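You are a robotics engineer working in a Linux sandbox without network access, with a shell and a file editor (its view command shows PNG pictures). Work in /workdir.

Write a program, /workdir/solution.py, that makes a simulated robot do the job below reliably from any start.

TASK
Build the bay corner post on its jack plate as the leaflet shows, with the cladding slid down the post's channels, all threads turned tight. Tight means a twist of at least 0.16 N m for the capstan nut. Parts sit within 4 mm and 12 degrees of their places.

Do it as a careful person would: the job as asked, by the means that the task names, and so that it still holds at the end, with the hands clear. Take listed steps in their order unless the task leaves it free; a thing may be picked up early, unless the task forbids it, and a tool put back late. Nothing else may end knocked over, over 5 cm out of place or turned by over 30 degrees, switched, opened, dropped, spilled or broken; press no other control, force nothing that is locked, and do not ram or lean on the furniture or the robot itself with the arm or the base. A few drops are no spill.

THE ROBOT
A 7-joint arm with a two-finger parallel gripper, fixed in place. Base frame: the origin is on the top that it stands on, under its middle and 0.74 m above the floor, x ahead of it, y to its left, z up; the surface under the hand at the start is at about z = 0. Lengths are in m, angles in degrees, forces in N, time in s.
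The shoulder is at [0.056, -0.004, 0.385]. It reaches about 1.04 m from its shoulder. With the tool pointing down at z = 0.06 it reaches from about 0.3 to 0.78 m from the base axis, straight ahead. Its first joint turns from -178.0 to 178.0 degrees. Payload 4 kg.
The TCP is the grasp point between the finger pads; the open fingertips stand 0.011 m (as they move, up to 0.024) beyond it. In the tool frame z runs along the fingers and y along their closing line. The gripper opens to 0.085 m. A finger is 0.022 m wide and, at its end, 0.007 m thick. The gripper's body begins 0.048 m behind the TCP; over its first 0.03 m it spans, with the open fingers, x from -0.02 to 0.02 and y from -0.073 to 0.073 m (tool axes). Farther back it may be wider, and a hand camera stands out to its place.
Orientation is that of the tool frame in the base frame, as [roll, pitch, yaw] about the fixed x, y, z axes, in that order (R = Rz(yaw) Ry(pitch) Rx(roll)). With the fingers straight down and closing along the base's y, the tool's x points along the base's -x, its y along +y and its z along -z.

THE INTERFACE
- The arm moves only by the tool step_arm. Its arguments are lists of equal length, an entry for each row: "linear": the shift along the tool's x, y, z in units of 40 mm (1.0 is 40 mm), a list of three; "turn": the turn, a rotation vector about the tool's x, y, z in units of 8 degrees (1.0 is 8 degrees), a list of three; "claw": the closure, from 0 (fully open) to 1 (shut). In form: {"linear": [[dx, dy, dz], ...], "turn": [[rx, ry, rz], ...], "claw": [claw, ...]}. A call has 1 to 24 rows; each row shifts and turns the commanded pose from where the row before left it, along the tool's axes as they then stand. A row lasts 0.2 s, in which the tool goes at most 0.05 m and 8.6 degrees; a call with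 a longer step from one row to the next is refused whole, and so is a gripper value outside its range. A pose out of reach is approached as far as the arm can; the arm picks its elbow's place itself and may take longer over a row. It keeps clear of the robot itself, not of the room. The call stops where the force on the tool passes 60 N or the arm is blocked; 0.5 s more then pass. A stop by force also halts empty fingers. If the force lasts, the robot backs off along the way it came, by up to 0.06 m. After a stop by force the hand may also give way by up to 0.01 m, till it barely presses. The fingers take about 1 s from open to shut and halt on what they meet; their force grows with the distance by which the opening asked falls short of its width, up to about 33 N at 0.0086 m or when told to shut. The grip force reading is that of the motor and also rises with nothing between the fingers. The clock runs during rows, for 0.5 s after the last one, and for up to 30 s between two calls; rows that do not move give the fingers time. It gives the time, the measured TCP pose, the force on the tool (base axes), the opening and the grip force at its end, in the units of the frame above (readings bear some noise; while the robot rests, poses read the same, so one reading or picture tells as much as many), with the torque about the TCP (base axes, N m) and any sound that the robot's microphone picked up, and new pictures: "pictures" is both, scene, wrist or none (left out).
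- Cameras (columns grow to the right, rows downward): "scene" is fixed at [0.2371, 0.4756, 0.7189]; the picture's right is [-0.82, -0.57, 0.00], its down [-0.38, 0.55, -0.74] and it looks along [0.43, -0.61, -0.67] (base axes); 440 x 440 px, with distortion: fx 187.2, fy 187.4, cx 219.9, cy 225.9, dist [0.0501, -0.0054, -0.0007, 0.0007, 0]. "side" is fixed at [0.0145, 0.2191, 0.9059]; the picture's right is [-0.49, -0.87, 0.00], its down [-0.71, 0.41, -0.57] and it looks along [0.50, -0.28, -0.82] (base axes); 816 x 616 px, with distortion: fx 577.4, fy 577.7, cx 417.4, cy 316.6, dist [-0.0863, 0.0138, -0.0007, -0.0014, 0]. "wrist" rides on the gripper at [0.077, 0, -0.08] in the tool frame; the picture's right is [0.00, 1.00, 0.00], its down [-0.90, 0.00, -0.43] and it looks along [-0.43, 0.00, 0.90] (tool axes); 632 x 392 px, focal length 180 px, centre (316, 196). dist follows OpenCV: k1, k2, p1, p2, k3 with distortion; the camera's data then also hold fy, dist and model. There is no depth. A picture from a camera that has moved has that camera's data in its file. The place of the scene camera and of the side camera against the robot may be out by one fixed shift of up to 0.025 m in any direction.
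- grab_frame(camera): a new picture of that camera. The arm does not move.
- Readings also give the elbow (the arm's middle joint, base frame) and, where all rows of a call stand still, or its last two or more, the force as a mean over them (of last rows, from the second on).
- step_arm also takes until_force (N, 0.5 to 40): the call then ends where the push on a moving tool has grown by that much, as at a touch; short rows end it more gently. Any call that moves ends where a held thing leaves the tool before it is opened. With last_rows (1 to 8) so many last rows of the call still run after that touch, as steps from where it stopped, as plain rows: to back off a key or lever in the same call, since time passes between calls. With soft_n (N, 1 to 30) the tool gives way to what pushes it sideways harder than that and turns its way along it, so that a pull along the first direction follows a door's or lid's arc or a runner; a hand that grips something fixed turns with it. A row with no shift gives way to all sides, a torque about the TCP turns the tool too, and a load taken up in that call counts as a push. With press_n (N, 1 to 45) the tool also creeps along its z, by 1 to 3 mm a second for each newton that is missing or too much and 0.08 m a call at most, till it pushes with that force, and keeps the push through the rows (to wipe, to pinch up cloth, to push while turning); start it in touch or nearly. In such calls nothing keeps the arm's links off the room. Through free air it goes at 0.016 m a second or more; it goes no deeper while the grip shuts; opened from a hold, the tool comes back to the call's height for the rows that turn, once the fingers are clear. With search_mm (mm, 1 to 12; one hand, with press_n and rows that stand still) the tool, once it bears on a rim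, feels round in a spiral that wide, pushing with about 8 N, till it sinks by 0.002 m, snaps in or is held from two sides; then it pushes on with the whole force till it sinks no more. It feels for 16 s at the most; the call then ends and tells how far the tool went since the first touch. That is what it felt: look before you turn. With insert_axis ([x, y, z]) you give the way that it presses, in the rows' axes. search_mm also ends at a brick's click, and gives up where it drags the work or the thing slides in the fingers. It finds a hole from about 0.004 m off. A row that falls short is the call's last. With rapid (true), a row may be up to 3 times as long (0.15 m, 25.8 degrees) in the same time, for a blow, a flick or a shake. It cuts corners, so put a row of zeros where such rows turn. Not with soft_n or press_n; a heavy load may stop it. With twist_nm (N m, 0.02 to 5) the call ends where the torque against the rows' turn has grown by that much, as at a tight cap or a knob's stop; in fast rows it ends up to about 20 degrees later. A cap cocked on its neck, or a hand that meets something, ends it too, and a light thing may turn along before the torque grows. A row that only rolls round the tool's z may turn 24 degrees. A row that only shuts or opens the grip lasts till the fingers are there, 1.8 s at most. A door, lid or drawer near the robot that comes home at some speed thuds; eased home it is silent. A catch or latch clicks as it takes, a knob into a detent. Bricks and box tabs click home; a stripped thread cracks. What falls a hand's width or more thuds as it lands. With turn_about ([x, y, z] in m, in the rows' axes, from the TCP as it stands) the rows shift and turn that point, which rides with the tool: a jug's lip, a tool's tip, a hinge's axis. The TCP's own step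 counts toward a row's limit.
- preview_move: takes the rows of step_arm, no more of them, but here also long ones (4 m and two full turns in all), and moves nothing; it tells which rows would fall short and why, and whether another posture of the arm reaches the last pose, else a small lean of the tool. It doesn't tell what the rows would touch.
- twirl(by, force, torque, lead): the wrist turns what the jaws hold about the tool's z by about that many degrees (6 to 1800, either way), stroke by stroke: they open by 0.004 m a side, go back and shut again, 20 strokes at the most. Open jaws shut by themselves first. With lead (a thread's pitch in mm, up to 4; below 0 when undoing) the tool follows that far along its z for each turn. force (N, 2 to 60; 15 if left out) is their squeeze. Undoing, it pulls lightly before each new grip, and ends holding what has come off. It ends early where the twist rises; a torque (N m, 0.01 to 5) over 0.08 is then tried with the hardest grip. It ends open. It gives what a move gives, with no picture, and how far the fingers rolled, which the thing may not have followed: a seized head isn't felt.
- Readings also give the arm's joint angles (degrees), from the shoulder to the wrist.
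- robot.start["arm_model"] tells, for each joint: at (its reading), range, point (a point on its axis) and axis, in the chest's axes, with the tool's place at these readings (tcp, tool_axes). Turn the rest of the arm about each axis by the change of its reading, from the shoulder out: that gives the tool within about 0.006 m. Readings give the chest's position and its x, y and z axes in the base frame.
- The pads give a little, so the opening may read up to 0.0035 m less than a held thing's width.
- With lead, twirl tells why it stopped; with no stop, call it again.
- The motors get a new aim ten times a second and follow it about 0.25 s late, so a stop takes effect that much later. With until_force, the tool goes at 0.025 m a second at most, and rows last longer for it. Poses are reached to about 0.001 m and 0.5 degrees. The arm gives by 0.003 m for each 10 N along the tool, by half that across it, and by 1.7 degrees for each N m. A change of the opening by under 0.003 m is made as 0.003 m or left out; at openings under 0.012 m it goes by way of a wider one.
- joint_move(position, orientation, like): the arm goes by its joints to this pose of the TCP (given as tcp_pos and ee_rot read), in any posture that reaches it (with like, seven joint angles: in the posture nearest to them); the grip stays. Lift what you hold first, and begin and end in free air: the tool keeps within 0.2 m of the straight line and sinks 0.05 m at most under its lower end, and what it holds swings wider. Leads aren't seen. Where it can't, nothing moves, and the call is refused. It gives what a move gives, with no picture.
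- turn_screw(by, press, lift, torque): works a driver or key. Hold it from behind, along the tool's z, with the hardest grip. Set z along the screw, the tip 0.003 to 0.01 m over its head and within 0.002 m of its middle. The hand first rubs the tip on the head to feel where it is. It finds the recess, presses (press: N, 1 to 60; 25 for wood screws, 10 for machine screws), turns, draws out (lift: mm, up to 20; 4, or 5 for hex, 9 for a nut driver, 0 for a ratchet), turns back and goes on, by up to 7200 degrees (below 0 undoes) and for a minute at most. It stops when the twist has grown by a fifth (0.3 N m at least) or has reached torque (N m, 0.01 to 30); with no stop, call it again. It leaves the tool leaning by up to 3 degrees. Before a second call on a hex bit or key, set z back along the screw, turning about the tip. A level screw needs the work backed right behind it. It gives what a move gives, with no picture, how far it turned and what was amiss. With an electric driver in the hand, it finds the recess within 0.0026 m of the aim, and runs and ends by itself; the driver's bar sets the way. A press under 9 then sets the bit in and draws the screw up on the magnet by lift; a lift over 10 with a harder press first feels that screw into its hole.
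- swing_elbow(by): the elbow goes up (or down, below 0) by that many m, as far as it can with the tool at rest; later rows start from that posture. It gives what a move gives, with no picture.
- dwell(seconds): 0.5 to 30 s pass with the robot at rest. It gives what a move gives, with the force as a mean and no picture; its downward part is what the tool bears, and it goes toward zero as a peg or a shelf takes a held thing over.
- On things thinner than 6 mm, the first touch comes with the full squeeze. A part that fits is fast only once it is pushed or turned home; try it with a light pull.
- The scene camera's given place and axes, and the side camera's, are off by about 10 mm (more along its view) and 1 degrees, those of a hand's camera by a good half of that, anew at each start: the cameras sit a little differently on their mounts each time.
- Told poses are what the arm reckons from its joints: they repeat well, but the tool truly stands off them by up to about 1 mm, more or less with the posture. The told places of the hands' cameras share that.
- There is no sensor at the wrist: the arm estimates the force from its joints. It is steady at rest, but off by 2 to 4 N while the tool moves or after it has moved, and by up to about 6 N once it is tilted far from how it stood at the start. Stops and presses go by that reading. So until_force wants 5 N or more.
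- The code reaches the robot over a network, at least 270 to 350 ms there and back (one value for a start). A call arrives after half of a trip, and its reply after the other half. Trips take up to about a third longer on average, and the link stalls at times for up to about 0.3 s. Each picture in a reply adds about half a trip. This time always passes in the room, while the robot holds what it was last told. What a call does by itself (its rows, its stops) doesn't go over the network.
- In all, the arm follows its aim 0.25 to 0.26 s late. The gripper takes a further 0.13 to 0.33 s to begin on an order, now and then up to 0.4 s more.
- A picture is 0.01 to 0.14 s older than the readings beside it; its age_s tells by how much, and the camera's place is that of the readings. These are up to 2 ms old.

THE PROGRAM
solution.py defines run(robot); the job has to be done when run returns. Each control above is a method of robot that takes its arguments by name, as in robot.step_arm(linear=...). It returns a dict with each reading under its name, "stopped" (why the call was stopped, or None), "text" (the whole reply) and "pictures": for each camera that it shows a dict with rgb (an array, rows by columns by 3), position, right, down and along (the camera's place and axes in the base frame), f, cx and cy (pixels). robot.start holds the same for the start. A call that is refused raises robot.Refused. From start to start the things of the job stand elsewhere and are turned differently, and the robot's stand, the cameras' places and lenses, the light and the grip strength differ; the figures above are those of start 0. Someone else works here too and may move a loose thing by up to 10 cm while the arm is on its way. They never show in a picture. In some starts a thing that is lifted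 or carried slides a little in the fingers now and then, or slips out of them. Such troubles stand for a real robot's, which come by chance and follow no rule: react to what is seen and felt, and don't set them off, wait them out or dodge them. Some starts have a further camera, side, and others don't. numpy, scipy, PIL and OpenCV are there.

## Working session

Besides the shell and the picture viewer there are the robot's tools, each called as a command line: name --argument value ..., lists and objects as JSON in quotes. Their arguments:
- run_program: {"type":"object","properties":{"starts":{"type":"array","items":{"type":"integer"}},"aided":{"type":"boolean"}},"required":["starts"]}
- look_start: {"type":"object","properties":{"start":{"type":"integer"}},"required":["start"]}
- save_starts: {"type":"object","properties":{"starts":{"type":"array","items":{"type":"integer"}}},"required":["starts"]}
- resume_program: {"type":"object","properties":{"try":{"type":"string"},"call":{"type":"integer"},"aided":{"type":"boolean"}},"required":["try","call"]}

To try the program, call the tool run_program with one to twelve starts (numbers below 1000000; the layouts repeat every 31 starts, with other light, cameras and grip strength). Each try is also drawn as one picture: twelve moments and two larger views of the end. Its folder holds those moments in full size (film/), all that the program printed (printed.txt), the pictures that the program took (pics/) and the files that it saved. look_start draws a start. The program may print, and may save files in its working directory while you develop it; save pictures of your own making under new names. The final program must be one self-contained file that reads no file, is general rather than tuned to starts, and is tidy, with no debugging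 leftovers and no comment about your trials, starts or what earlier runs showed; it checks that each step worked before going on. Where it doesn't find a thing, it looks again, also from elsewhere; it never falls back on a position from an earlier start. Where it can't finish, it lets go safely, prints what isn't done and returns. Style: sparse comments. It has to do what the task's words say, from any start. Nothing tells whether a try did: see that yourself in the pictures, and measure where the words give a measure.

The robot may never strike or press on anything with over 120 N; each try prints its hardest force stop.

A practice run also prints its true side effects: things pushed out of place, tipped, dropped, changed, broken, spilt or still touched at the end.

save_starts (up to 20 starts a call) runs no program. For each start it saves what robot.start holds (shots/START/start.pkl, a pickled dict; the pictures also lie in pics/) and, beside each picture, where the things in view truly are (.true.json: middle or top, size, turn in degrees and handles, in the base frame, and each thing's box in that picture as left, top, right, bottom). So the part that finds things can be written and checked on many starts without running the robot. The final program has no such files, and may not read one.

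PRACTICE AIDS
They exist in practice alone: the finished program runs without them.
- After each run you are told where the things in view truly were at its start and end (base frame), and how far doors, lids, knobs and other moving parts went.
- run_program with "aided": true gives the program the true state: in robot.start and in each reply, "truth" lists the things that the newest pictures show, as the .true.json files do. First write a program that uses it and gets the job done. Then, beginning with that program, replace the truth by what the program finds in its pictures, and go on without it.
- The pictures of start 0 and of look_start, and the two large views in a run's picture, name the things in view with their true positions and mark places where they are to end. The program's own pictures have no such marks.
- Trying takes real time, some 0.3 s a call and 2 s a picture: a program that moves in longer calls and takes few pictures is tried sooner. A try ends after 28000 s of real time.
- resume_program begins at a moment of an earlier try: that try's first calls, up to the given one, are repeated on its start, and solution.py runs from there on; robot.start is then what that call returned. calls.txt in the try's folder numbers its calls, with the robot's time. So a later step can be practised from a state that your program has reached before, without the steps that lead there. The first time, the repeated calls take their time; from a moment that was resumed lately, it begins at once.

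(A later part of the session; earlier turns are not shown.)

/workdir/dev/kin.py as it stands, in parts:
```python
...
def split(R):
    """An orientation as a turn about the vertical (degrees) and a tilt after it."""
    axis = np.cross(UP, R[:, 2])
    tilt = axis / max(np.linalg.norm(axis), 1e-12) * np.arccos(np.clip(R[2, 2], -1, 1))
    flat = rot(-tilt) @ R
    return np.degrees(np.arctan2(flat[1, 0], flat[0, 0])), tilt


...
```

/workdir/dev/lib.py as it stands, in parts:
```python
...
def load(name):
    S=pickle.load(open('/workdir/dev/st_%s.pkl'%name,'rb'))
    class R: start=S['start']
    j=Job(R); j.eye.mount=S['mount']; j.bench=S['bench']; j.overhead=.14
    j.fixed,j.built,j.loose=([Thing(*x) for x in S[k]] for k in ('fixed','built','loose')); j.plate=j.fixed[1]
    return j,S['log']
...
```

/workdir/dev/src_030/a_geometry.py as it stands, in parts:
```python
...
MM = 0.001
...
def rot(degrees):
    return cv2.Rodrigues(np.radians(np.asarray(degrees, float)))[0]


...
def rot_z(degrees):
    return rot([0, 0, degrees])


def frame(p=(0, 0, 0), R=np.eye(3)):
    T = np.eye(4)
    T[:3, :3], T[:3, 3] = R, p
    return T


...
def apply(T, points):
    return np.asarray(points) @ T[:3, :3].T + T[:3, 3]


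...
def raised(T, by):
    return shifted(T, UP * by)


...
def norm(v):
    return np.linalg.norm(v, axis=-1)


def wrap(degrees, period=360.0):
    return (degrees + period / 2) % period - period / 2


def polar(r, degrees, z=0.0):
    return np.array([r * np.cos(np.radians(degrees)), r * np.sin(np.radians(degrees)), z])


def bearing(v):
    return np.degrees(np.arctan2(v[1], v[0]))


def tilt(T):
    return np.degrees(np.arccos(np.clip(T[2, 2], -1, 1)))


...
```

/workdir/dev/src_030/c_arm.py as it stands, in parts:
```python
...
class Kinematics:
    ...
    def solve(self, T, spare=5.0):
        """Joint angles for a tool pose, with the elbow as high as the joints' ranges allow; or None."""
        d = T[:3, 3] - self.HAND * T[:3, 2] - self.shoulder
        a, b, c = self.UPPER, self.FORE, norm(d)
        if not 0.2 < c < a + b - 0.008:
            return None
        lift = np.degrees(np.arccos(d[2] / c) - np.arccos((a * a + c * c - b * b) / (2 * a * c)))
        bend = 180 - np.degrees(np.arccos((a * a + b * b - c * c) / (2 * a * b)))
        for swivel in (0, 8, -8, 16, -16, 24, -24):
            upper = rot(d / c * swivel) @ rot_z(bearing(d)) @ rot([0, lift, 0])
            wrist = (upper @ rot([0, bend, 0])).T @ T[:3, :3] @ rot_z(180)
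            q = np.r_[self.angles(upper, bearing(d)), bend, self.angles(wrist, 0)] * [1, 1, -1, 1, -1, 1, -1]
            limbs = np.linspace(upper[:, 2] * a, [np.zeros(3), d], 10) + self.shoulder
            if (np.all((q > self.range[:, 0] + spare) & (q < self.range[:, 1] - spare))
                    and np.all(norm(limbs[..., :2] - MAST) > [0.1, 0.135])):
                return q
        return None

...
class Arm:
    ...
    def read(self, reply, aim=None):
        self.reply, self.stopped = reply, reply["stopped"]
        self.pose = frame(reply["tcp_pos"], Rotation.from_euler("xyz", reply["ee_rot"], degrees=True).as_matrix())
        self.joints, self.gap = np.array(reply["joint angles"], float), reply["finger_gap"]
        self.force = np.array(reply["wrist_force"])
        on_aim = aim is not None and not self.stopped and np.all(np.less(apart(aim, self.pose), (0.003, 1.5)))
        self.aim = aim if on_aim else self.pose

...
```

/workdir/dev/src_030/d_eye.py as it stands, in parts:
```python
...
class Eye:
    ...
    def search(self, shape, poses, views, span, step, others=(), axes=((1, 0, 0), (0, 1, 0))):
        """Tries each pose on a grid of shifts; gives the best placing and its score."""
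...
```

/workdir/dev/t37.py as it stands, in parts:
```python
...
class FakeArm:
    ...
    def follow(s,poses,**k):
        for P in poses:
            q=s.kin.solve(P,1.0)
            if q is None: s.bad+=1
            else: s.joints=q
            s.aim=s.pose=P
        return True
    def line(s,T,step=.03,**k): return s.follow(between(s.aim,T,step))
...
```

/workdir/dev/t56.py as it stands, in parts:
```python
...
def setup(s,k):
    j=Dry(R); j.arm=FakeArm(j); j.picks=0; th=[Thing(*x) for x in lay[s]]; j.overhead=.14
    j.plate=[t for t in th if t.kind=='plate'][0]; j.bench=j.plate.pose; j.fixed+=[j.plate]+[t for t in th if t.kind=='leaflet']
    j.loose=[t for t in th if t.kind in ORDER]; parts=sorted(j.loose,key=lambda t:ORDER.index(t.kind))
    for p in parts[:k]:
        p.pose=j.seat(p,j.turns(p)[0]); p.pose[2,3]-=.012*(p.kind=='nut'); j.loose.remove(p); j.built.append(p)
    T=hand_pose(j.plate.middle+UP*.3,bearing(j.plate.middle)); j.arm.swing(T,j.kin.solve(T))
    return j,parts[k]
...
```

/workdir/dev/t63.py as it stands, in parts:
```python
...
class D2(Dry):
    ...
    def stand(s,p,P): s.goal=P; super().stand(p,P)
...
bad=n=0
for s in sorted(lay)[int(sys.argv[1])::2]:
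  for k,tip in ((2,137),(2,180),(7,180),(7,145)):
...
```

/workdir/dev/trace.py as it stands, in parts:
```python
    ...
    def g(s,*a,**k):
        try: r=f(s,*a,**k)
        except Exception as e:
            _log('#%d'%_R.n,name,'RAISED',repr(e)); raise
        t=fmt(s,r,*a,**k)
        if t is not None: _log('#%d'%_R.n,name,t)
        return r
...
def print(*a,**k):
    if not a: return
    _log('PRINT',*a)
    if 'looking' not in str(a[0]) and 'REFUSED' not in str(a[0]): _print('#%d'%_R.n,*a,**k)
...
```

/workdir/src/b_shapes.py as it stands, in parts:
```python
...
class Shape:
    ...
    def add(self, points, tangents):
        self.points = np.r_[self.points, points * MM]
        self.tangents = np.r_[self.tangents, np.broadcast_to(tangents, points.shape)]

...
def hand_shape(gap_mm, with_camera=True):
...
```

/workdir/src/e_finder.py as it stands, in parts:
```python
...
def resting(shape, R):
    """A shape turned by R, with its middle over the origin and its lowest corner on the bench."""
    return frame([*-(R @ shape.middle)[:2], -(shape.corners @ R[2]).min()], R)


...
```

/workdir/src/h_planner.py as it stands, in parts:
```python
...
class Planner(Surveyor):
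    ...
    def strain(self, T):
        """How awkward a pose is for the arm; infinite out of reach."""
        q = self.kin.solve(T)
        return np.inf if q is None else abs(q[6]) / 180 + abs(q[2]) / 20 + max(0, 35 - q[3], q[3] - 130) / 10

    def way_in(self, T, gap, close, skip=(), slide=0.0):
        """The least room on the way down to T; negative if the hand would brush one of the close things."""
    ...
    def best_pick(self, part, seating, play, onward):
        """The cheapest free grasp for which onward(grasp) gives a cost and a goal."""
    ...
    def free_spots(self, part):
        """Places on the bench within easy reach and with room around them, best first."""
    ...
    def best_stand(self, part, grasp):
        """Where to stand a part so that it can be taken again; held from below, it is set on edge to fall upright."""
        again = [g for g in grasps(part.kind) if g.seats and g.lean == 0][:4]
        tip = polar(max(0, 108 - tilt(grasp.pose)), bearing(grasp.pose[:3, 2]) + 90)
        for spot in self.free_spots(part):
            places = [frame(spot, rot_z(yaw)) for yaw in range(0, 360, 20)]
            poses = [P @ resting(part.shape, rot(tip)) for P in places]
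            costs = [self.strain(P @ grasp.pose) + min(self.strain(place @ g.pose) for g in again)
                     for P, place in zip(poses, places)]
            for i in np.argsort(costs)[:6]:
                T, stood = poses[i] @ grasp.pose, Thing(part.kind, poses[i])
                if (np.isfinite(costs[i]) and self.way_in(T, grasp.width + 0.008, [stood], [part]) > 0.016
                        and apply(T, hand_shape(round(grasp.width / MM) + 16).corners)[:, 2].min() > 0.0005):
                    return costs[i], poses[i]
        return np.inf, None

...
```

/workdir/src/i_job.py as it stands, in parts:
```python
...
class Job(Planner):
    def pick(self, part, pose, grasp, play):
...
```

```bash
cd /workdir/dev; export OMP_NUM_THREADS=1; cat > t64.py <<'E'
import sys,traceback
src=open('t63.py').read().replace("for s in sorted(lay)[int(sys.argv[1])::2]:","for s in (4,12,18):").replace("bad=n=0","""bad=n=0
_f=FakeArm.follow
def f(s,poses,**k):
    for P in poses:
        q0=s.joints.copy(); b=s.bad; _f(s,[P])
        if s.bad>b: print([x.name for x in traceback.extract_stack()[-5:-1]],np.round(P[:3,3],3),np.round(P[:3,2],2),np.round(q0),round(norm(P[:3,3]-s.kin.HAND*P[:3,2]-s.kin.shoulder),3),file=sys.stderr)
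    return True
FakeArm.follow=f
""")
exec(src)
E
python3 t64.py; python3 -c "
import pickle;s=pickle.load(open('/workdir/shots/0/start.pkl','rb'));print(s['arm_model']['range'])"
```

```text
4 7 180 ok 1 2 1
12 2 137 ok 1 2 4
12 7 180 ok 1 2 1
18 7 180 ok 1 2 2
0 of 12
[[-175.0, 175.0], [-126.0, 126.0], [-175.0, 175.0], [2.0, 145.0], [-175.0, 175.0], [-117.0, 117.0], [-175.0, 175.0]]['stand', 'stand', 'travel', 'go'] [ 0.45 -0.15  0.24] [ 0.82  0.48 -0.31] [-87.  55. -30. 124. -75.  50. 169.] 0.335
['stand', 'stand', 'travel', 'go'] [ 0.47 -0.06  0.27] [ 0.73  0.61 -0.31] [-76.  50. -32. 129. -79.  49. 170.] 0.312
['stand', 'stand', 'travel', 'go'] [ 0.46 -0.04  0.26] [ 0.73  0.61 -0.31] [-76.  50. -32. 129. -79.  49. 170.] 0.292
['pick', 'pick', 'travel', 'go'] [ 0.46 -0.05  0.26] [ 0.73  0.61 -0.31] [-53.  50.   0. 139.  90. -72.  10.] 0.296
['pick', 'pick', 'travel', 'go'] [ 0.48 -0.07  0.26] [ 0.73  0.61 -0.31] [-53.  50.   0. 139.  90. -72.  10.] 0.319
['stand', 'stand', 'travel', 'go'] [ 0.47 -0.04  0.29] [ 0.73  0.61 -0.31] [-76.  45. -35. 133. -84.  48. 169.] 0.291
['stand', 'stand', 'travel', 'go'] [ 0.43 -0.21  0.25] [ 0.89  0.33 -0.31] [-74.  49.  -0. 124. -84.  73. 172.] 0.331
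['stand', 'stand', 'travel', 'go'] [ 0.42 -0.19  0.24] [ 0.89  0.33 -0.31] [-74.  49.  -0. 124. -84.  73. 172.] 0.305
```

```bash
cd /workdir; export OMP_NUM_THREADS=1; python3 - <<'E'
def sub(f,a,b):
    s=open(f).read(); assert s.count(a)==1,(f,a,s.count(a)); open(f,'w').write(s.replace(a,b))
sub('src/h_planner.py','''            costs = [self.strain(P @ grasp.pose) + min(self.strain(place @ g.pose) for g in again)
                     for P, place in zip(poses, places)]
''','''            costs = [self.strain(P @ grasp.pose) + min(self.strain(raised(P @ grasp.pose, 0.2)) / 2, 1)
                     + min(self.strain(place @ g.pose) for g in again) for P, place in zip(poses, places)]
''')
E
cat > dev/chaos3.py <<'E'

_turned=set(); _att=Job.attempt
def _over_goal(s,part,grasp):
    if tilt(grasp.pose)>135 or tilt(grasp.pose)<100: return np.inf,None
    for spot in s.free_spots(part):
        tip=polar(108-tilt(grasp.pose),bearing(grasp.pose[:3,2])+90)
        axis=polar(1,bearing(grasp.pose[:3,2])+90)
        R=[rot(axis*a) for a in (122,-122)]; R=min(R,key=lambda R:(R@grasp.pose[:3,2])[2])
        poses=[frame(spot,rot_z(y))@resting(part.shape,R) for y in range(0,360,20)]
        costs=[s.strain(P@grasp.pose)+s.strain(raised(P@grasp.pose,.2)) for P in poses]
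        for i in np.argsort(costs)[:6]:
            T=poses[i]@grasp.pose
            if np.isfinite(costs[i]) and s.way_in(T,grasp.width+.016,[],[part])>.016 and apply(T,hand_shape(round(grasp.width/MM)+16).corners)[:,2].min()>.0005:
                return costs[i],poses[i]
    return np.inf,None
def _att2(s,part):
    if part.kind in ('foot','head') and id(part) not in _turned:
        _turned.add(id(part))
        plan=s.best_pick(part,False,.016,lambda g:_over_goal(s,part,g))
        _log('CHAOS overturn',part.kind,bool(plan))
        if plan:
            s.pick(part,*plan[:3]); s.stand(part,plan[3])
    return _att(s,part)
Job.attempt=_att2
E
cd dev; cat > t65.py <<'E'
from t56 import *
_log=print
exec(open('chaos3.py').read())
for s in (0,1,2,3,5,6,8,9):
  for k in (2,7):
    j,p=setup(s,k); plan=j.best_pick(p,False,.016,lambda g:_over_goal(j,p,g)); print(s,p.kind,plan and (plan[1].lean,np.round((plan[3]@plan[1].pose)[:3,2:].T,2)))
E
python3 t65.py & python3 t63.py 0; wait
```

```text
6 7 180 ok 1 2 1
6 7 145 ok 1 2 1
12 7 180 ok 1 2 1
14 2 180 ok 1 2 1
18 7 180 ok 1 2 2
20 2 137 ok 2 3 1
20 2 180 ok 1 2 1
20 7 180 ok 1 2 1
20 7 145 ok 1 2 1
0 foot None
0 head (50.0, array([[ 0.95,  0.08, -0.31],
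       [ 0.4 , -0.3 ,  0.04]]))
1 foot (75.0, array([[-0.08,  0.95, -0.31],
       [ 0.45, -0.07,  0.04]]))
1 head (50.0, array([[ 0.67,  0.67, -0.31],
       [ 0.5 , -0.02,  0.03]]))
2 foot (75.0, array([[ 0.95,  0.08, -0.31],
       [ 0.41, -0.3 ,  0.04]]))
2 head (50.0, array([[ 0.95,  0.08, -0.31],
       [ 0.4 , -0.3 ,  0.04]]))
3 foot (75.0, array([[ 0.95,  0.08, -0.31],
       [ 0.41, -0.3 ,  0.04]]))
3 head (50.0, array([[ 0.  ,  0.95, -0.31],
       [ 0.42, -0.19,  0.04]]))
5 foot (75.0, array([[ 0.25,  0.92, -0.31],
       [ 0.36, -0.27,  0.04]]))
5 head (50.0, array([[ 0.95,  0.08, -0.31],
       [ 0.4 , -0.3 ,  0.03]]))
6 foot (75.0, array([[ 0.92,  0.25, -0.31],
       [ 0.33,  0.39,  0.04]]))
6 head (50.0, array([[-0.17,  0.94, -0.31],
       [ 0.45,  0.03,  0.04]]))
8 foot (75.0, array([[ 0.55, -0.78, -0.31],
       [ 0.33,  0.31,  0.04]]))
8 head (50.0, array([[-0.08,  0.95, -0.31],
       [ 0.45, -0.08,  0.03]]))
9 foot (75.0, array([[ 0.4 , -0.86, -0.31],
       [ 0.36,  0.27,  0.04]]))
9 head (50.0, array([[ 0.08,  0.95, -0.31],
       [ 0.42, -0.19,  0.03]]))
26 7 180 ok 1 2 2
28 2 137 ok 1 2 1
28 2 180 ok 1 2 1
0 of 64
```

```bash
cd /workdir; export OMP_NUM_THREADS=1; python3 - <<'E'
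def sub(f,a,b):
    s=open(f).read(); assert s.count(a)==1,(f,a,s.count(a)); open(f,'w').write(s.replace(a,b))
sub('src/c_arm.py','''            limbs = np.linspace(''','''            if 2 * abs(q[4]) + abs(q[6]) > 270:
                q[4:] = wrap(q[4] + 180), -q[5], wrap(q[6] + 180)
            limbs = np.linspace(''')
sub('src/h_planner.py','''        return np.inf if q is None else abs(q[6]) / 180 + abs(q[2]) / 20 + max(0, 35 - q[3], q[3] - 130) / 10
''','''        if q is None:
            return np.inf
        return abs(q[2]) / 20 + max(0, 35 - q[3], q[3] - 130) / 10 + max(0, abs(q[4]) / 45 - 2) + abs(q[6]) / 180
''')
sub('src/h_planner.py','''            costs = [self.strain(P @ grasp.pose) + min(self.strain(raised(P @ grasp.pose, 0.2)) / 2, 1)
                     + min(self.strain(place @ g.pose) for g in again) for P, place in zip(poses, places)]
''','''            costs = [self.strain(P @ grasp.pose) + min(self.strain(place @ g.pose) for g in again)
                     for P, place in zip(poses, places)]
''')
E
cd dev; python3 t63.py 0 > a.txt & python3 t63.py 1 > b.txt; wait; cat a.txt b.txt; python3 t37.py 0 0 > a.txt & python3 t37.py 1 0 > b.txt; wait; cat a.txt b.txt; ./build.sh dbg.py trace.py chaos3.py
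```

```text
0 of 64
13 2 180 the foot cannot be gripped [0.15 0.25 0.  ] 1 0
19 2 137 the foot cannot be gripped [0.13 0.25 0.  ] 0 0
2 of 60
```

run_program --starts '[1,2,5,8]' --aided true

```text
start 1: the program ran to its end; ended at 1154 s after 401 calls; force stops 0; side effects: none; picture: runs/031_start1/film.png
truly, at the start (base frame, m): thrust washer middle [0.573, 0.363, 0.004], turned -162.0 degrees; post foot middle [0.39, 0.351, 0.015], turned -125.0 degrees; corner post middle [0.378, 0.087, 0.055], turned -164.0 degrees; frame adaptor middle [0.528, 0.255, 0.055], turned 134.0 degrees; frame adaptor middle [0.556, 0.636, 0.055], turned 39.0 degrees; corner cover middle [0.251, 0.118, 0.055], turned -177.0 degrees; post head middle [0.669, 0.324, 0.02], turned 176.0 degrees; capstan nut middle [0.517, 0.427, 0.009], turned 175.0 degrees; jack plate middle [0.417, 0.219, 0.03], turned 45.0 degrees; leaflet middle [0.225, 0.503, 0.133], turned 48.0 degrees
truly, at the end (base frame, m): thrust washer middle [0.417, 0.22, 0.036], turned -174.0 degrees; post foot middle [0.417, 0.219, 0.055], turned -45.0 degrees; corner post middle [0.417, 0.22, 0.101], turned -135.0 degrees; frame adaptor middle [0.394, 0.243, 0.101], turned 135.0 degrees; frame adaptor middle [0.438, 0.243, 0.101], turned 45.0 degrees; corner cover middle [0.416, 0.213, 0.101], turned -135.0 degrees; post head middle [0.417, 0.22, 0.158], turned -135.0 degrees; capstan nut middle [0.417, 0.219, 0.023], turned 174.0 degrees; jack plate middle [0.417, 0.219, 0.03], turned 44.0 degrees; leaflet middle [0.225, 0.503, 0.133], turned 48.0 degrees
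#399 The post is built.

start 2: the program ran to its end; ended at 1565 s after 559 calls; force stops 0; side effects: none; picture: runs/031_start2/film.png
truly, at the start (base frame, m): thrust washer middle [0.602, -0.11, 0.004], turned 166.0 degrees; post foot middle [0.36, 0.062, 0.015], turned 45.0 degrees; corner post middle [0.438, 0.213, 0.055], turned 8.0 degrees; frame adaptor middle [0.548, 0.112, 0.055], turned 32.0 degrees; frame adaptor middle [0.471, -0.192, 0.055], turned 58.0 degrees; corner cover middle [0.332, 0.234, 0.055], turned 43.0 degrees; post head middle [0.697, -0.315, 0.02], turned 52.0 degrees; capstan nut middle [0.892, -0.166, 0.009], turned 91.0 degrees; jack plate middle [0.502, -0.064, 0.03], turned -45.0 degrees; leaflet middle [0.729, 0.151, 0.133], turned -42.0 degrees
truly, at the end (base frame, m): thrust washer middle [0.503, -0.064, 0.036], turned 166.0 degrees; post foot middle [0.502, -0.063, 0.055], turned -45.0 degrees; corner post middle [0.503, -0.063, 0.101], turned -45.0 degrees; frame adaptor middle [0.526, -0.086, 0.101], turned -45.0 degrees; frame adaptor middle [0.526, -0.041, 0.101], turned 46.0 degrees; corner cover middle [0.496, -0.064, 0.101], turned -135.0 degrees; post head middle [0.504, -0.063, 0.158], turned 45.0 degrees; capstan nut middle [0.502, -0.064, 0.023], turned 78.0 degrees; jack plate middle [0.502, -0.064, 0.03], turned -45.0 degrees; leaflet middle [0.73, 0.152, 0.133], turned -43.0 degrees
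#557 The post is built.

start 5: the program ran to its end; ended at 1223 s after 398 calls; force stops 0; side effects: none; picture: runs/031_start5/film.png
truly, at the start (base frame, m): thrust washer middle [0.594, -0.141, 0.004], turned -136.0 degrees; post foot middle [0.391, -0.131, 0.015], turned 170.0 degrees; corner post middle [0.436, 0.217, 0.055], turned 74.0 degrees; frame adaptor middle [0.733, -0.072, 0.055], turned -87.0 degrees; frame adaptor middle [0.632, -0.2, 0.055], turned -94.0 degrees; corner cover middle [0.579, 0.033, 0.055], turned 81.0 degrees; post head middle [0.629, -0.388, 0.02], turned 38.0 degrees; capstan nut middle [0.814, -0.151, 0.009], turned -163.0 degrees; leaflet middle [0.766, 0.113, 0.133], turned -45.0 degrees; jack plate middle [0.502, -0.064, 0.03], turned -45.0 degrees
truly, at the end (base frame, m): thrust washer middle [0.503, -0.064, 0.036], turned -134.0 degrees; post foot middle [0.502, -0.063, 0.055], turned 135.0 degrees; corner post middle [0.503, -0.063, 0.101], turned -45.0 degrees; frame adaptor middle [0.526, -0.085, 0.101], turned -45.0 degrees; frame adaptor middle [0.526, -0.04, 0.101], turned 46.0 degrees; corner cover middle [0.496, -0.064, 0.101], turned 136.0 degrees; post head middle [0.504, -0.063, 0.158], turned 45.0 degrees; capstan nut middle [0.502, -0.064, 0.023], turned -118.0 degrees; jack plate middle [0.502, -0.064, 0.03], turned -46.0 degrees; leaflet middle [0.766, 0.113, 0.133], turned -45.0 degrees
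#396 The post is built.

start 8: the program ran to its end; ended at 1624 s after 540 calls; force stops 0; side effects: none; picture: runs/031_start8/film.png
truly, at the start (base frame, m): thrust washer middle [0.363, -0.115, 0.004], turned -14.0 degrees; post foot middle [0.483, 0.016, 0.015], turned 94.0 degrees; corner post middle [0.577, 0.305, 0.055], turned -75.0 degrees; frame adaptor middle [0.569, -0.058, 0.055], turned -101.0 degrees; frame adaptor middle [0.394, -0.04, 0.055], turned 170.0 degrees; corner cover middle [0.69, 0.467, 0.055], turned 143.0 degrees; post head middle [0.232, -0.196, 0.02], turned 145.0 degrees; capstan nut middle [0.396, 0.193, 0.009], turned -136.0 degrees; jack plate middle [0.537, 0.17, 0.03], turned -135.0 degrees; leaflet middle [0.757, -0.088, 0.133], turned -137.0 degrees
truly, at the end (base frame, m): thrust washer middle [0.538, 0.17, 0.036], turned 58.0 degrees; post foot middle [0.537, 0.17, 0.055], turned 44.0 degrees; corner post middle [0.538, 0.171, 0.101], turned -47.0 degrees; frame adaptor middle [0.559, 0.147, 0.101], turned -47.0 degrees; frame adaptor middle [0.514, 0.148, 0.101], turned -137.0 degrees; corner cover middle [0.537, 0.178, 0.101], turned 44.0 degrees; post head middle [0.539, 0.171, 0.158], turned 133.0 degrees; capstan nut middle [0.537, 0.17, 0.023], turned -136.0 degrees; jack plate middle [0.537, 0.17, 0.03], turned -136.0 degrees; leaflet middle [0.757, -0.088, 0.133], turned -137.0 degrees
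#538 The post is built.
```

```bash
cd /workdir; ls -d dev/runs; for s in 1 2 5 8; do echo == $s; grep -E "PRINT|CHAOS|refind|plan_shift|inspect|RAISED" runs/031_start$s/dbg.txt | cut -c1-150; done
```

```text
dev/runs
== 1
CHAOS overturn foot True
PRINT REFUSED joint_move {'position': [0.5182679372720265, 0.1682809015459057, 0.2157021107475233], 'orientation': [148.9568904020916, -4.972078066242
#108 stand RAISED Lost('the foot had to be turned over')
PRINT the foot had to be turned over; looking for it
#128 inspect foot 0.76 [-147.09 -215.64   31.68] tilt [-33.22  20.45] yaw -31.62 ERR [-0.4  1.4  0.7] tilt 137/138
#128 refind foot [-147.09 -215.64   31.68] tilt [-33.22  20.45] yaw -31.62
#128 plan_shifting foot lean 0 w 80 play 16 goal [-186.89 -214.25   35.64] tilt [50.86 -4.41] yaw -4.96
PRINT REFUSED joint_move {'position': [0.4326084341646028, -0.06614187957973806, 0.2735670218926678], 'orientation': [179.35651599483413, -71.97262079
#148 stand RAISED Lost('the foot had to be turned over')
PRINT the foot had to be turned over; looking for it
#169 inspect foot 0.74 [-192.11 -212.43    1.11] tilt [ 0.02 -0.01] yaw -3.63 ERR [-0.6  1.2  1.1] tilt 0/0
#169 refind foot [-192.11 -212.43    1.11] tilt [ 0.02 -0.01] yaw -3.63
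PRINT REFUSED joint_move {'position': [0.5569957498918386, 0.46503356162918263, 0.28660260753902045], 'orientation': [-179.1103376533215, -19.14683878
CHAOS overturn head True
PRINT REFUSED joint_move {'position': [0.49938266244903295, -0.020137120811942584, 0.32859924036208105], 'orientation': [179.788353566828, -72.0353854
#313 stand RAISED Lost('the head had to be turned over')
PRINT the head had to be turned over; looking for it
#334 inspect head 0.63 [ -71.21 -228.29   39.47] tilt [ 0.54 -0.03] yaw -2.06 ERR [ 0.3  0.5 -0.4] tilt 179/180
#334 refind head [ -71.21 -228.29   39.47] tilt [ 0.54 -0.03] yaw -2.06
#334 plan_shifting head lean 0 w 80 play 16 goal [-100.54 -229.98   27.47] tilt [50.85  4.49] yaw 95.04
#359 stand RAISED Lost('the head had to be turned over')
PRINT the head had to be turned over; looking for it
#378 inspect head 0.71 [-106.79 -230.81    0.37] tilt [-0.01 -0.01] yaw 7.20 ERR [-0.2  0.4  0.2] tilt 0/0
#378 refind head [-106.79 -230.81    0.37] tilt [-0.01 -0.01] yaw 7.20
PRINT The post is built.
== 2
#29 plan_shifting nut lean 30 w 44 play 16 goal [ 111.79 -219.81   -1.5 ] tilt [0. 0.] yaw 4.99
#38 stand RAISED Lost('the nut slipped out of the fingers')
PRINT the nut slipped out of the fingers; looking for it
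#56 inspect nut 0.68 [346.44 202.29  -0.3 ] tilt [0.61 1.28] yaw 45.19 ERR [ 1.5  0.5 -0.5] tilt 1/0
#56 refind nut [346.44 202.29  -0.3 ] tilt [0.61 1.28] yaw 45.19
#56 plan_shifting nut lean 30 w 44 play 16 goal [ 111.79 -219.81   -1.5 ] tilt [0. 0.] yaw 4.99
CHAOS overturn foot True
PRINT REFUSED joint_move {'position': [0.40993977175187457, -0.3025502630018139, 0.3635540605736821], 'orientation': [179.46451722550017, -72.20439162
#149 stand RAISED Lost('the foot had to be turned over')
PRINT the foot had to be turned over; looking for it
#169 inspect foot 0.75 [ 113.58 -199.05   31.03] tilt [ 16.25 -35.46] yaw 114.67 ERR [ 0.3 -0.4  0. ] tilt 137/138
#169 refind foot [ 113.58 -199.05   31.03] tilt [ 16.25 -35.46] yaw 114.67
#169 plan_shifting foot lean 0 w 80 play 16 goal [ 168.62 -213.32   35.64] tilt [46.27 21.56] yaw 24.99
#188 stand RAISED Lost('the foot had to be turned over')
PRINT the foot had to be turned over; looking for it
#209 inspect foot 0.79 [ 168.81 -210.95    1.56] tilt [-0.    0.01] yaw 115.51 ERR [ 0.5 -0.3  1.6] tilt 0/0
#209 refind foot [ 168.81 -210.95    1.56] tilt [-0.    0.01] yaw 115.51
#269 insert RAISED Lost('the cover slipped out of the fingers')
PRINT the cover slipped out of the fingers; looking for it
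#291 inspect cover 0.59 [-401.33  120.74   37.88] tilt [-57.06  -5.19] yaw -46.60 ERR [-0.8 -0.5  0.4] tilt 90/90
#291 refind cover [-401.33  120.74   37.88] tilt [-57.06  -5.19] yaw -46.60
#291 plan_shifting cover lean 39 w 10 play 16 goal [-424.21   62.12    0.  ] tilt [0. 0.] yaw 64.99
PRINT REFUSED joint_move {'position': [0.2895476726115375, 0.25702935120467696, 0.2868453685435268], 'orientation': [179.75535009054977, -50.049810049
#344 pick RAISED Lost('the adaptor is not free to be gripped')
PRINT the adaptor is not free to be gripped; looking for it
#363 inspect adaptor 0.74 [  94.44 -136.75    0.32] tilt [0.   0.01] yaw 109.16 ERR [0.3 0.4 0.3] tilt 0/0
#363 refind adaptor [  94.44 -136.75    0.32] tilt [0.   0.01] yaw 109.16
#399 insert RAISED Lost('the adaptor slipped out of the fingers')
PRINT the adaptor slipped out of the fingers; looking for it
#426 inspect adaptor 0.82 [-84.99  89.14  43.04] tilt [-2.24 57.25] yaw -157.86 ERR [-0.5 -0.2  0.2] tilt 90/90
#426 refind adaptor [-84.99  89.14  43.04] tilt [-2.24 57.25] yaw -157.86
#426 plan_shifting adaptor lean 59 w 54 play 16 goal [  56.3  -203.13    0.  ] tilt [0. 0.] yaw -115.01
#437 stand RAISED Lost('the adaptor slipped out of the fingers')
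PRINT the adaptor slipped out of the fingers; looking for it
#456 inspect adaptor 0.79 [-83.26  87.68  43.05] tilt [-4.03 57.15] yaw -144.39 ERR [-0.6 -0.4  0.2] tilt 90/90
#456 refind adaptor [-83.26  87.68  43.05] tilt [-4.03 57.15] yaw -144.39
#456 plan_shifting adaptor lean 59 w 54 play 16 goal [  56.3  -203.13    0.  ] tilt [0. 0.] yaw -115.01
CHAOS overturn head True
#509 stand RAISED Lost('the head slipped out of the fingers')
PRINT the head slipped out of the fingers; looking for it
#529 inspect head 0.77 [319.1  -40.09   0.26] tilt [0.01 0.01] yaw 97.25 ERR [0.6 0.3 0.1] tilt 0/0
#529 refind head [319.1  -40.09   0.26] tilt [0.01 0.01] yaw 97.25
PRINT The post is built.
== 5
#29 plan_shifting nut lean 10 w 44 play 16 goal [ 111.03 -219.56   -1.5 ] tilt [0. 0.] yaw -14.96
#34 pick RAISED Lost('the nut has moved')
PRINT the nut has moved; looking for it
#51 inspect nut 0.72 [211.22 104.25   0.9 ] tilt [ 1.07 -3.9 ] yaw 44.87 ERR [0.6 0.1 0.7] tilt 4/0
#51 refind nut [211.22 104.25   0.9 ] tilt [ 1.07 -3.9 ] yaw 44.87
CHAOS overturn foot True
PRINT REFUSED joint_move {'position': [0.3531101472209361, -0.262599858956445, 0.36360563893488806], 'orientation': [179.65120930542804, -71.919059550
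#120 stand RAISED Lost('the foot had to be turned over')
PRINT the foot had to be turned over; looking for it
#140 inspect foot 0.85 [  31.81 -218.13   29.82] tilt [-0.03 -0.01] yaw 10.05 
#140 refind foot [  31.81 -218.13   29.82] tilt [-0.03 -0.01] yaw 10.05
#140 plan_shifting foot lean 0 w 80 play 16 goal [  31.15 -224.11   35.64] tilt [ 41.84 -29.25] yaw 145.04
#162 stand RAISED Lost('the foot had to be turned over')
PRINT the foot had to be turned over; looking for it
#182 inspect foot 0.71 [  29.83 -225.28    0.81] tilt [0.03 0.03] yaw 54.08 ERR [ 0.5 -0.8  0.8] tilt 0/0
#182 refind foot [  29.83 -225.28    0.81] tilt [0.03 0.03] yaw 54.08
CHAOS overturn head True
PRINT REFUSED joint_move {'position': [0.39724353897376063, -0.30075743956769235, 0.3288840413941493], 'orientation': [179.97515815017402, -72.0976984
#314 stand RAISED Lost('the head had to be turned over')
PRINT the head had to be turned over; looking for it
#335 inspect head 0.67 [ 117.63 -234.67   39.27] tilt [-0.61  0.04] yaw 61.72 ERR [-0.2 -1.4 -0.6] tilt 179/180
#335 refind head [ 117.63 -234.67   39.27] tilt [-0.61  0.04] yaw 61.72
#335 plan_shifting head lean 0 w 80 play 16 goal [  95.   -227.05   27.47] tilt [46.25 21.61] yaw 25.04
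#357 stand RAISED Lost('the head had to be turned over')
PRINT the head had to be turned over; looking for it
#377 inspect head 0.72 [  88.86 -230.51   -0.14] tilt [ 0. -0.] yaw 115.40 ERR [ 0.5 -1.3 -0.3] tilt 0/0
#377 refind head [  88.86 -230.51   -0.14] tilt [ 0. -0.] yaw 115.40
PRINT The post is built.
== 8
#39 inspect washer 0.70 [324.87  78.94  -0.56] tilt [-2.49  7.96] yaw 135.38 ERR [ 0.9  0.3 -0.6] tilt 8/0
#94 pick RAISED Lost('the washer is not between the fingers')
PRINT the washer is not between the fingers; looking for it
#113 inspect washer 0.72 [320.59  73.07  -0.69] tilt [-2.17  5.36] yaw 135.14 ERR [ 0.6  0.6 -0.7] tilt 6/0
#113 refind washer [320.59  73.07  -0.69] tilt [-2.17  5.36] yaw 135.14
#124 pick RAISED Lost('the washer is not between the fingers')
PRINT the washer is not between the fingers; looking for it
#143 inspect washer 0.72 [317.54  67.19  -0.76] tilt [-4.61  7.4 ] yaw 134.55 ERR [ 0.9 -0.1 -0.8] tilt 9/0
#143 refind washer [317.54  67.19  -0.76] tilt [-4.61  7.4 ] yaw 134.55
#152 pick RAISED Lost('the washer is not between the fingers')
PRINT the washer is not between the fingers; looking for it
#171 inspect washer 0.71 [314.85  60.25  -0.23] tilt [-3.83  6.85] yaw 135.12 ERR [ 0.8 -0.2 -0.3] tilt 8/0
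#171 refind washer [314.85  60.25  -0.23] tilt [-3.83  6.85] yaw 135.12
#177 pick RAISED Lost('the washer has moved')
PRINT the washer has moved; looking for it
#196 inspect washer 0.70 [363.4   34.92  -0.79] tilt [-0.  0.] yaw 135.12 ERR [ 1.   0.6 -0.8] tilt 0/0
#196 refind washer [363.4   34.92  -0.79] tilt [-0.  0.] yaw 135.12
CHAOS overturn foot True
PRINT REFUSED joint_move {'position': [0.3185466396696937, 0.30496046248922476, 0.3333950896023686], 'orientation': [179.0810031174861, -71.8902318614
#248 stand RAISED Lost('the foot had to be turned over')
PRINT the foot had to be turned over; looking for it
#267 inspect foot 0.87 [  46.31 -230.09   30.26] tilt [-0.01  0.  ] yaw 57.33 
#267 refind foot [  46.31 -230.09   30.26] tilt [-0.01  0.  ] yaw 57.33
#267 plan_shifting foot lean 0 w 80 play 16 goal [  57.87 -248.03   35.64] tilt [-21.67  46.22] yaw 115.12
PRINT REFUSED joint_move {'position': [0.3181652976472594, 0.30688587243144694, 0.33427745716977164], 'orientation': [179.85805732054487, -71.91648045
#292 stand RAISED Lost('the foot had to be turned over')
PRINT the foot had to be turned over; looking for it
#311 inspect foot 0.73 [  58.45 -254.58   -0.12] tilt [0.   0.02] yaw -155.63 ERR [-0.2  1.9 -0.1] tilt 0/0
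#311 refind foot [  58.45 -254.58   -0.12] tilt [0.   0.02] yaw -155.63
CHAOS overturn head True
PRINT REFUSED joint_move {'position': [0.42653119827365504, -0.07493794263679132, 0.35869245786567333], 'orientation': [179.74946427915253, -72.075503
#448 stand RAISED Lost('the head had to be turned over')
PRINT the head had to be turned over; looking for it
#469 inspect head 0.67 [201.18  98.68  39.18] tilt [ 0.17 -0.31] yaw 177.82 ERR [ 0.8  0.9 -0.7] tilt 180/180
#469 refind head [201.18  98.68  39.18] tilt [ 0.17 -0.31] yaw 177.82
#469 plan_shifting head lean 0 w 80 play 16 goal [225.4   77.88  27.47] tilt [-4.56 50.85] yaw 95.12
PRINT REFUSED joint_move {'position': [0.4896298091145217, -0.042065251848566576, 0.2069994101568832], 'orientation': [-152.8922195914011, -6.97561759
PRINT REFUSED joint_move {'position': [0.4948240733040256, -0.0050525239623257605, 0.3342031885186627], 'orientation': [-179.048248780461, -71.9396307
#497 stand RAISED Lost('the head had to be turned over')
PRINT the head had to be turned over; looking for it
#517 inspect head 0.68 [224.86  77.23   7.13] tilt [-0.2  31.98] yaw -179.10 ERR [ 0.9  0.6 -0.4] tilt 34/34
#517 refind head [224.86  77.23   7.13] tilt [-0.2  31.98] yaw -179.10
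PRINT The post is built.
```

```bash
cd /workdir/dev; grep -nE "washer" ../runs/031_start8/dbg.txt | head -30 | cut -c1-190; cat t26.py; python3 t26.py 031_start8 86 95 | cut -c1-200; sed -n '/^#33[0-9]/p;/^#34[0-4]/p' ../runs/031_start2/dbg.txt | cut -c1-200;  python3 t26.py 031_start2 336 345 | cut -c1-200
```

```text
8:#31 candidates washer () [0.45 0.42 0.17 0.14] [325.62  79.49  -1.06] tilt [ 0. -0.] yaw -0.00
9:#39 candidates washer (0, 0.008) [0.66 0.51 0.31 0.2 ] [324.73  79.27  -0.75] tilt [-0.  0.] yaw 135.12
10:#39 candidates washer (0.018, 0.03, 0.045) [0.39 0.23 0.  ] [323.77  84.58  17.22] tilt [-0. -0.] yaw 135.13
11:#39 inspect washer 0.70 [324.87  78.94  -0.56] tilt [-2.49  7.96] yaw 135.38 ERR [ 0.9  0.3 -0.6] tilt 8/0
28:#81 plan_seating washer lean 10 w 36 play 16 goal 330
29:#91 confirm   washer True m0.38 ERR [ 1.2  1.  -0.6] tilt 8/0
30:#94 pick RAISED Lost('the washer is not between the fingers')
31:PRINT the washer is not between the fingers; looking for it
32:#105 candidates washer (0, 0.008) [0.68 0.55 0.29 0.2 ] [320.33  73.74  -0.69] tilt [-0.  0.] yaw 135.12
33:#113 candidates washer (0, 0.008) [0.7  0.59 0.25 0.24] [320.48  73.36  -0.85] tilt [-0.  0.] yaw 135.12
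34:#113 candidates washer (0.018, 0.03, 0.045) [0.45 0.27 0.19] [319.11  78.53  17.17] tilt [ 0. -0.] yaw 135.13
35:#113 inspect washer 0.72 [320.59  73.07  -0.69] tilt [-2.17  5.36] yaw 135.14 ERR [ 0.6  0.6 -0.7] tilt 6/0
36:#113 refind washer [320.59  73.07  -0.69] tilt [-2.17  5.36] yaw 135.14
37:#113 plan_seating washer lean 10 w 36 play 16 goal 120
38:#124 pick RAISED Lost('the washer is not between the fingers')
39:PRINT the washer is not between the fingers; looking for it
40:#135 candidates washer (0, 0.008) [0.65 0.53 0.5  0.32] [317.56  67.59  -0.8 ] tilt [-0.  0.] yaw 135.12
41:#143 candidates washer (0, 0.008) [0.68 0.57 0.27 0.2 ] [317.27  67.58  -0.76] tilt [0. 0.] yaw 135.12
42:#143 candidates washer (0.018, 0.03, 0.045) [0.43 0.27 0.21] [315.98  72.72  17.19] tilt [-0. -0.] yaw 135.13
43:#143 inspect washer 0.72 [317.54  67.19  -0.76] tilt [-4.61  7.4 ] yaw 134.55 ERR [ 0.9 -0.1 -0.8] tilt 9/0
44:#143 refind washer [317.54  67.19  -0.76] tilt [-4.61  7.4 ] yaw 134.55
45:#143 plan_seating washer lean 10 w 36 play 16 goal 300
46:#151 confirm   washer True m0.40 ERR [ 0.5  1.  -0.8] tilt 9/0
47:#152 pick RAISED Lost('the washer is not between the fingers')
48:PRINT the washer is not between the fingers; looking for it
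49:#163 candidates washer (0, 0.008) [0.65 0.52 0.28 0.23] [314.72  60.67  -0.81] tilt [-0. -0.] yaw 135.12
50:#171 candidates washer (0, 0.008) [0.67 0.55 0.28 0.26] [314.71  60.46  -0.6 ] tilt [0. 0.] yaw 135.12
51:#171 candidates washer (0.018, 0.03, 0.045) [0.41 0.27 0.21] [313.16  65.71  17.23] tilt [ 0. -0.] yaw 135.13
52:#171 inspect washer 0.71 [314.85  60.25  -0.23] tilt [-3.83  6.85] yaw 135.12 ERR [ 0.8 -0.2 -0.3] tilt 8/0
53:#171 refind washer [314.85  60.25  -0.23] tilt [-3.83  6.85] yaw 135.12
from lib import *
L=pickle.load(open('/workdir/runs/'+sys.argv[1]+'/log.pkl','rb'))
for i in range(int(sys.argv[2]),int(sys.argv[3])):
    k,kw,o=L[i]
    if isinstance(o,str): print(i,k,o); continue
    if k=='grab_frame': print(i,'grab',View(o['pictures']['wrist'],.05).tool[:3,3]*1000, o['pictures']['wrist'].get('age_s')); continue
    R=Rotation.from_euler('xyz',o['ee_rot'],degrees=True).as_matrix()
    c=R@np.sum(kw['linear'],0)*40 if 'linear' in kw else ''
    print(i,k[:4],len(kw.get('claw',[])) or '',c,'t %.1f'%o['time'],np.array(o['tcp_pos'])*1000,o['ee_rot'],'F',o['wrist_force'],'g',o['finger_gap'],(o['stopped'] or '')[:40])
86 step 2 [ -0.14   0.08 -30.  ] t 422.0 [ 365.8 -116.7  169.8] [174.1, 3.6, -165.5] F [2.2, 0.7, 1.7] g 0.0512 
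87 grab [ 365.45 -116.46  170.17] 0.019
88 step 7 [  -1.24    0.37 -106.44] t 424.9 [ 364.2 -116.9   63.6] [174.1, 3.6, -166.5] F [0.0, 0.7, 2.1] g 0.0512 
89 grab [ 363.84 -116.74   63.3 ] 0.043
90 step 4 [  0.42   0.57 -35.51] t 427.7 [ 365.3 -116.8   28.1] [174.1, 3.7, -166.1] F [1.3, -0.3, 0.7] g 0.0512 
91 grab [ 365.27 -116.74   28.55] 0.03
92 step 1 [0.2  0.42 0.  ] t 429.4 [ 365.2 -116.7   28.3] [174.1, 3.7, -166.1] F [1.4, -0.3, 0.7] g 0.0512 
93 step 1 [0.27 0.35 0.  ] t 430.4 [ 366.  -116.1   28.4] [174.1, 3.7, -166.1] F [1.1, -0.8, 0.3] g 0.0512 
94 step 1 [0. 0. 0.] t 432.7 [ 367.  -117.6   32.5] [174.5, 3.8, -166.2] F [1.6, -2.4, 9.9] g 0.0 
#330    grip cover [0.67 0.67 0.68 0.67 0.68] d [ 0.01 -0.04 -0.02] [ 0.04 -0.08 -0.02] ERR [0.2 0.5 0.2] tilt 0/179
#330 fit    post q0.77 s0.59 d [-0.25  0.17 -0.01] [-0.01 -0.    0.12]
#332 lower   8 t 988 z 256.8 F [-0.1, -0.1, -3.4] gap 64.4 stop stopped in row 3: the force on part z 155.4
#333 lower   12 t 993 z 147.2 F [-0.8, -1.6, 5.1] gap 64.4 stop  part z 45.8
#333 insert cover True [ 0.82  0.7  45.79] tilt [-0.08 -0.04] yaw 179.71
#336 fit    cover q0.71 s0.70 d [ 0.38 -0.19 -0.09] [ 0.27 -0.13  0.29]
#336 look_back cover [ 1.1   1.13 45.72] tilt [ 0.02 -0.32] yaw 179.99 ERR [ 0.2  0.  -0.3] tilt 0/180
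#336 plan_seating adaptor lean 0 w 54 play 16 goal 90
#341 confirm   adaptor True m0.34 ERR [-15.7   7.    0.5] tilt 0/0
#343 confirm   adaptor True m0.36 ERR [-4.   1.4  0.3] tilt 0/0
#344 lower   10 t 1010 z 123.3 F [0.1, -1.2, -1.0] gap 70.0 stop stopped in row 4: the force on None
#344 pick RAISED Lost('the adaptor is not free to be gripped')
336 grab [479.9  -48.74 184.4 ] 0.023
337 step 1 [0. 0. 0.] t 998.5 [479.9 -48.1 184.5] [180.0, -0.5, -45.1] F [0.9, -1.0, -1.2] g 0.07 
338 step 2 [-0.04 -0.04 34.42] t 999.8 [480.2 -48.4 219. ] [-179.9, -0.5, -45.1] F [0.6, -1.7, -2.4] g 0.07 
339 join   t 1003.5 [ 476.  -185.3  221.1] [-180.0, 0.0, -115.8] F [-0.1, -0.2, -1.7] g 0.07 
340 step 3 [ -0.02  -0.1  -60.  ] t 1005.0 [ 476.4 -185.   161.6] [-180.0, -0.1, -115.7] F [2.1, 0.1, -1.7] g 0.07 
341 grab [ 476.99 -185.78  161.68] 0.036
342 step 2 [ -0.02  -0.51 -19.14] t 1006.9 [ 477.4 -185.4  142.3] [-179.9, -0.1, -115.7] F [1.7, -1.1, -2.5] g 0.07 
343 grab [ 476.68 -185.79  142.36] 0.036
344 step 5 [ 12.16  -5.93 -38.22] t 1009.8 [ 486.6 -191.   123.3] [-179.1, -0.1, -115.7] F [0.1, -1.2, -1.0] g 0.07 stopped in row 4: the force on the tool 
```

```bash
cd /workdir/runs; cat 02[5-9]*/dbg.txt 03*/dbg.txt | grep "confirm" | grep True | python3 -c "
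import sys,re,numpy as np
rows=[]
for l in sys.stdin:
    m=re.search(r'confirm\s+(\w+) True m([\d.]+) ERR \[(.*)\]',l)
    if m: rows.append((m[1],float(m[2]),np.linalg.norm(np.array(m[3].split(),float))))
for k in sorted({r[0] for r in rows}):
    print(k,' '.join('%.2f/%.0f'%r[1:] for r in sorted(rows) if r[0]==k and r[1]<.47))
"; cat 02[5-9]*/dbg.txt 03*/dbg.txt | grep -c " pick [a-z]"; cat 02[5-9]*/dbg.txt 03*/dbg.txt | grep "confirm" | grep False | cut -c1-90 | tail -30
```

```text
adaptor 0.31/1 0.31/1 0.31/1 0.32/1 0.32/2 0.34/1 0.34/3 0.34/17 0.35/1 0.35/1 0.35/1 0.36/1 0.36/3 0.36/4 0.37/1 0.37/1 0.37/3 0.37/8 0.38/17 0.38/17 0.39/1 0.39/1 0.39/3 0.40/1 0.40/1 0.40/17 0.42/1 0.43/2 0.43/2
cover 0.32/2 0.33/1 0.36/1 0.46/1
foot 0.42/1 0.45/1
head 0.43/2 0.44/2 0.44/3
nut 0.36/2 0.46/4
post 0.42/1
washer 0.33/11 0.37/3 0.37/12 0.38/2 0.38/2 0.40/1 0.40/1 0.40/1 0.40/1 0.43/1 0.43/1 0.44/1 0.45/1
520
#121 confirm   foot False m0.00 ERR [0.  0.1 0.9] tilt 0/0
#149 confirm   washer False m0.24 ERR [5.5 0.4 6.9] tilt 8/0
#33 confirm   nut False m0.00 ERR [ 17.9 -71.2  -0.5] tilt 0/0
#121 confirm   cover False m0.06 ERR [ -0.5 -80.7  -4. ] tilt 0/7
#113 confirm   washer False m0.28 ERR [ 1.   0.9 -0.4] tilt 0/0
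#228 confirm   foot False m0.23 ERR [ 0.4 -0.6  1.4] tilt 0/0
#159 confirm   head False m0.00 ERR [72.5  5.1  0.4] tilt 0/0
#52 confirm   nut False m0.00 ERR [-43.2  34.5  -1.5] tilt 0/0
#33 confirm   nut False m0.00 ERR [-75.6  49.1  -1.2] tilt 0/0
#33 confirm   nut False m0.00 ERR [53.  13.7 -0.8] tilt 0/0
#85 confirm   foot False m0.00 ERR [87.4  2.9  0.1] tilt 0/0
#222 confirm   head False m0.00 ERR [62.3 10.2 -0.3] tilt 0/0
#246 confirm   head False m0.00 ERR [-63.3  -6.5  -0.7] tilt 0/0
#209 confirm   cover False m0.26 ERR [ 380.6 -377.3  -20.4] tilt 74/33
#112 confirm   foot False m0.22 ERR [-0.3 -0.   0.8] tilt 0/0
#264 confirm   adaptor False m0.24 ERR [-0.5  0.4 -0.6] tilt 0/0
#306 confirm   adaptor False m0.27 ERR [ 3.   1.1 -0.3] tilt 4/0
#348 confirm   adaptor False m0.27 ERR [-0.7  0.3 -0.8] tilt 0/0
#390 confirm   adaptor False m0.27 ERR [-0.7  0.4 -0.6] tilt 0/0
#432 confirm   adaptor False m0.29 ERR [ 2.5  1.  -0.4] tilt 3/0
#474 confirm   adaptor False m0.24 ERR [-0.5  0.4 -0.9] tilt 0/0
#512 confirm   adaptor False m0.29 ERR [-0.   0.3 -0.1] tilt 0/0
#553 confirm   adaptor False m0.26 ERR [-0.4  0.5 -0.4] tilt 0/0
#595 confirm   adaptor False m0.28 ERR [-0.4  0.5 -0.4] tilt 0/0
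#33 confirm   nut False m0.00 ERR [ 13.8 -54.7  -0.3] tilt 0/0
#65 confirm   washer False m0.07 ERR [ 76.2 -47.5  -0.3] tilt 0/0
#33 confirm   nut False m0.03 ERR [ 11.1 -58.6  -1.1] tilt 0/0
#643 confirm   head False m0.23 
#34 confirm   nut False m0.02 ERR [ 89.8 -10.5  -1.4] tilt 0/0
#177 confirm   washer False m0.07 ERR [52.7 16.9 -0.2] tilt 8/0
```

```bash
cd /workdir/runs; for f in 02[5-9]*/dbg.txt 03*/dbg.txt; do grep -HE "confirm +adaptor True m0.(34|38|40|37) ERR" $f; done | cut -c1-120; grep -E "candidates adaptor" 031_start2/dbg.txt | head -3 | cut -c1-160; cat ../dev/state.py
```

```text
028_start241/dbg.txt:#260 confirm   adaptor True m0.37 ERR [-0.1  0.6 -0.3] tilt 0/0
028_start241/dbg.txt:#262 confirm   adaptor True m0.40 ERR [-0.5  0.4 -0.6] tilt 0/0
028_start241/dbg.txt:#346 confirm   adaptor True m0.37 ERR [-0.7  0.3 -0.8] tilt 0/0
028_start241/dbg.txt:#428 confirm   adaptor True m0.34 ERR [ 2.6  1.  -0.4] tilt 3/0
028_start241/dbg.txt:#430 confirm   adaptor True m0.37 ERR [ 2.5  1.  -0.4] tilt 3/0
028_start241/dbg.txt:#549 confirm   adaptor True m0.40 ERR [-0.4  0.6 -0.3] tilt 0/0
028_start241/dbg.txt:#593 confirm   adaptor True m0.34 ERR [-0.4  0.5 -0.4] tilt 0/0
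031_start1/dbg.txt:#88 confirm   adaptor True m0.37 ERR [-7.3  3.3  0.1] tilt 0/0
031_start2/dbg.txt:#161 confirm   adaptor True m0.38 ERR [-15.1   7.6   0.5] tilt 0/0
031_start2/dbg.txt:#172 confirm   adaptor True m0.40 ERR [-16.2   6.5   0.5] tilt 0/0
031_start2/dbg.txt:#201 confirm   adaptor True m0.38 ERR [-15.6   7.5   0.5] tilt 0/0
031_start2/dbg.txt:#341 confirm   adaptor True m0.34 ERR [-15.7   7.    0.5] tilt 0/0
#29 candidates adaptor () [0.69 0.67 0.17 0.13] [  75.19 -143.57    0.59] tilt [0.01 0.03] yaw 102.64
#29 candidates adaptor () [0.67 0.17 0.14 0.13] [-98.8  125.74   0.31] tilt [ 0.01 -0.01] yaw 76.91
#355 candidates adaptor (0, 0.008) [0.79 0.52 0.45 0.34] [  94.52 -136.67    0.47] tilt [ 0.02 -0.03] yaw 109.43
"python3 state.py RUN CALL -> st_RUN_CALL.pkl"
import sys,pickle
from replay import replay
run,stop=sys.argv[1],int(sys.argv[2])
ns,j,log=replay(run,stop)
pk=lambda L:[(t.kind,t.pose) for t in L]
pickle.dump(dict(mount=j.eye.mount,bench=j.bench,fixed=pk(j.fixed),built=pk(j.built),loose=pk(j.loose),start=log[0][2],log=log[:stop+130]),open('/workdir/dev/st_%s_%d.pkl'%(run,stop),'wb'))
```

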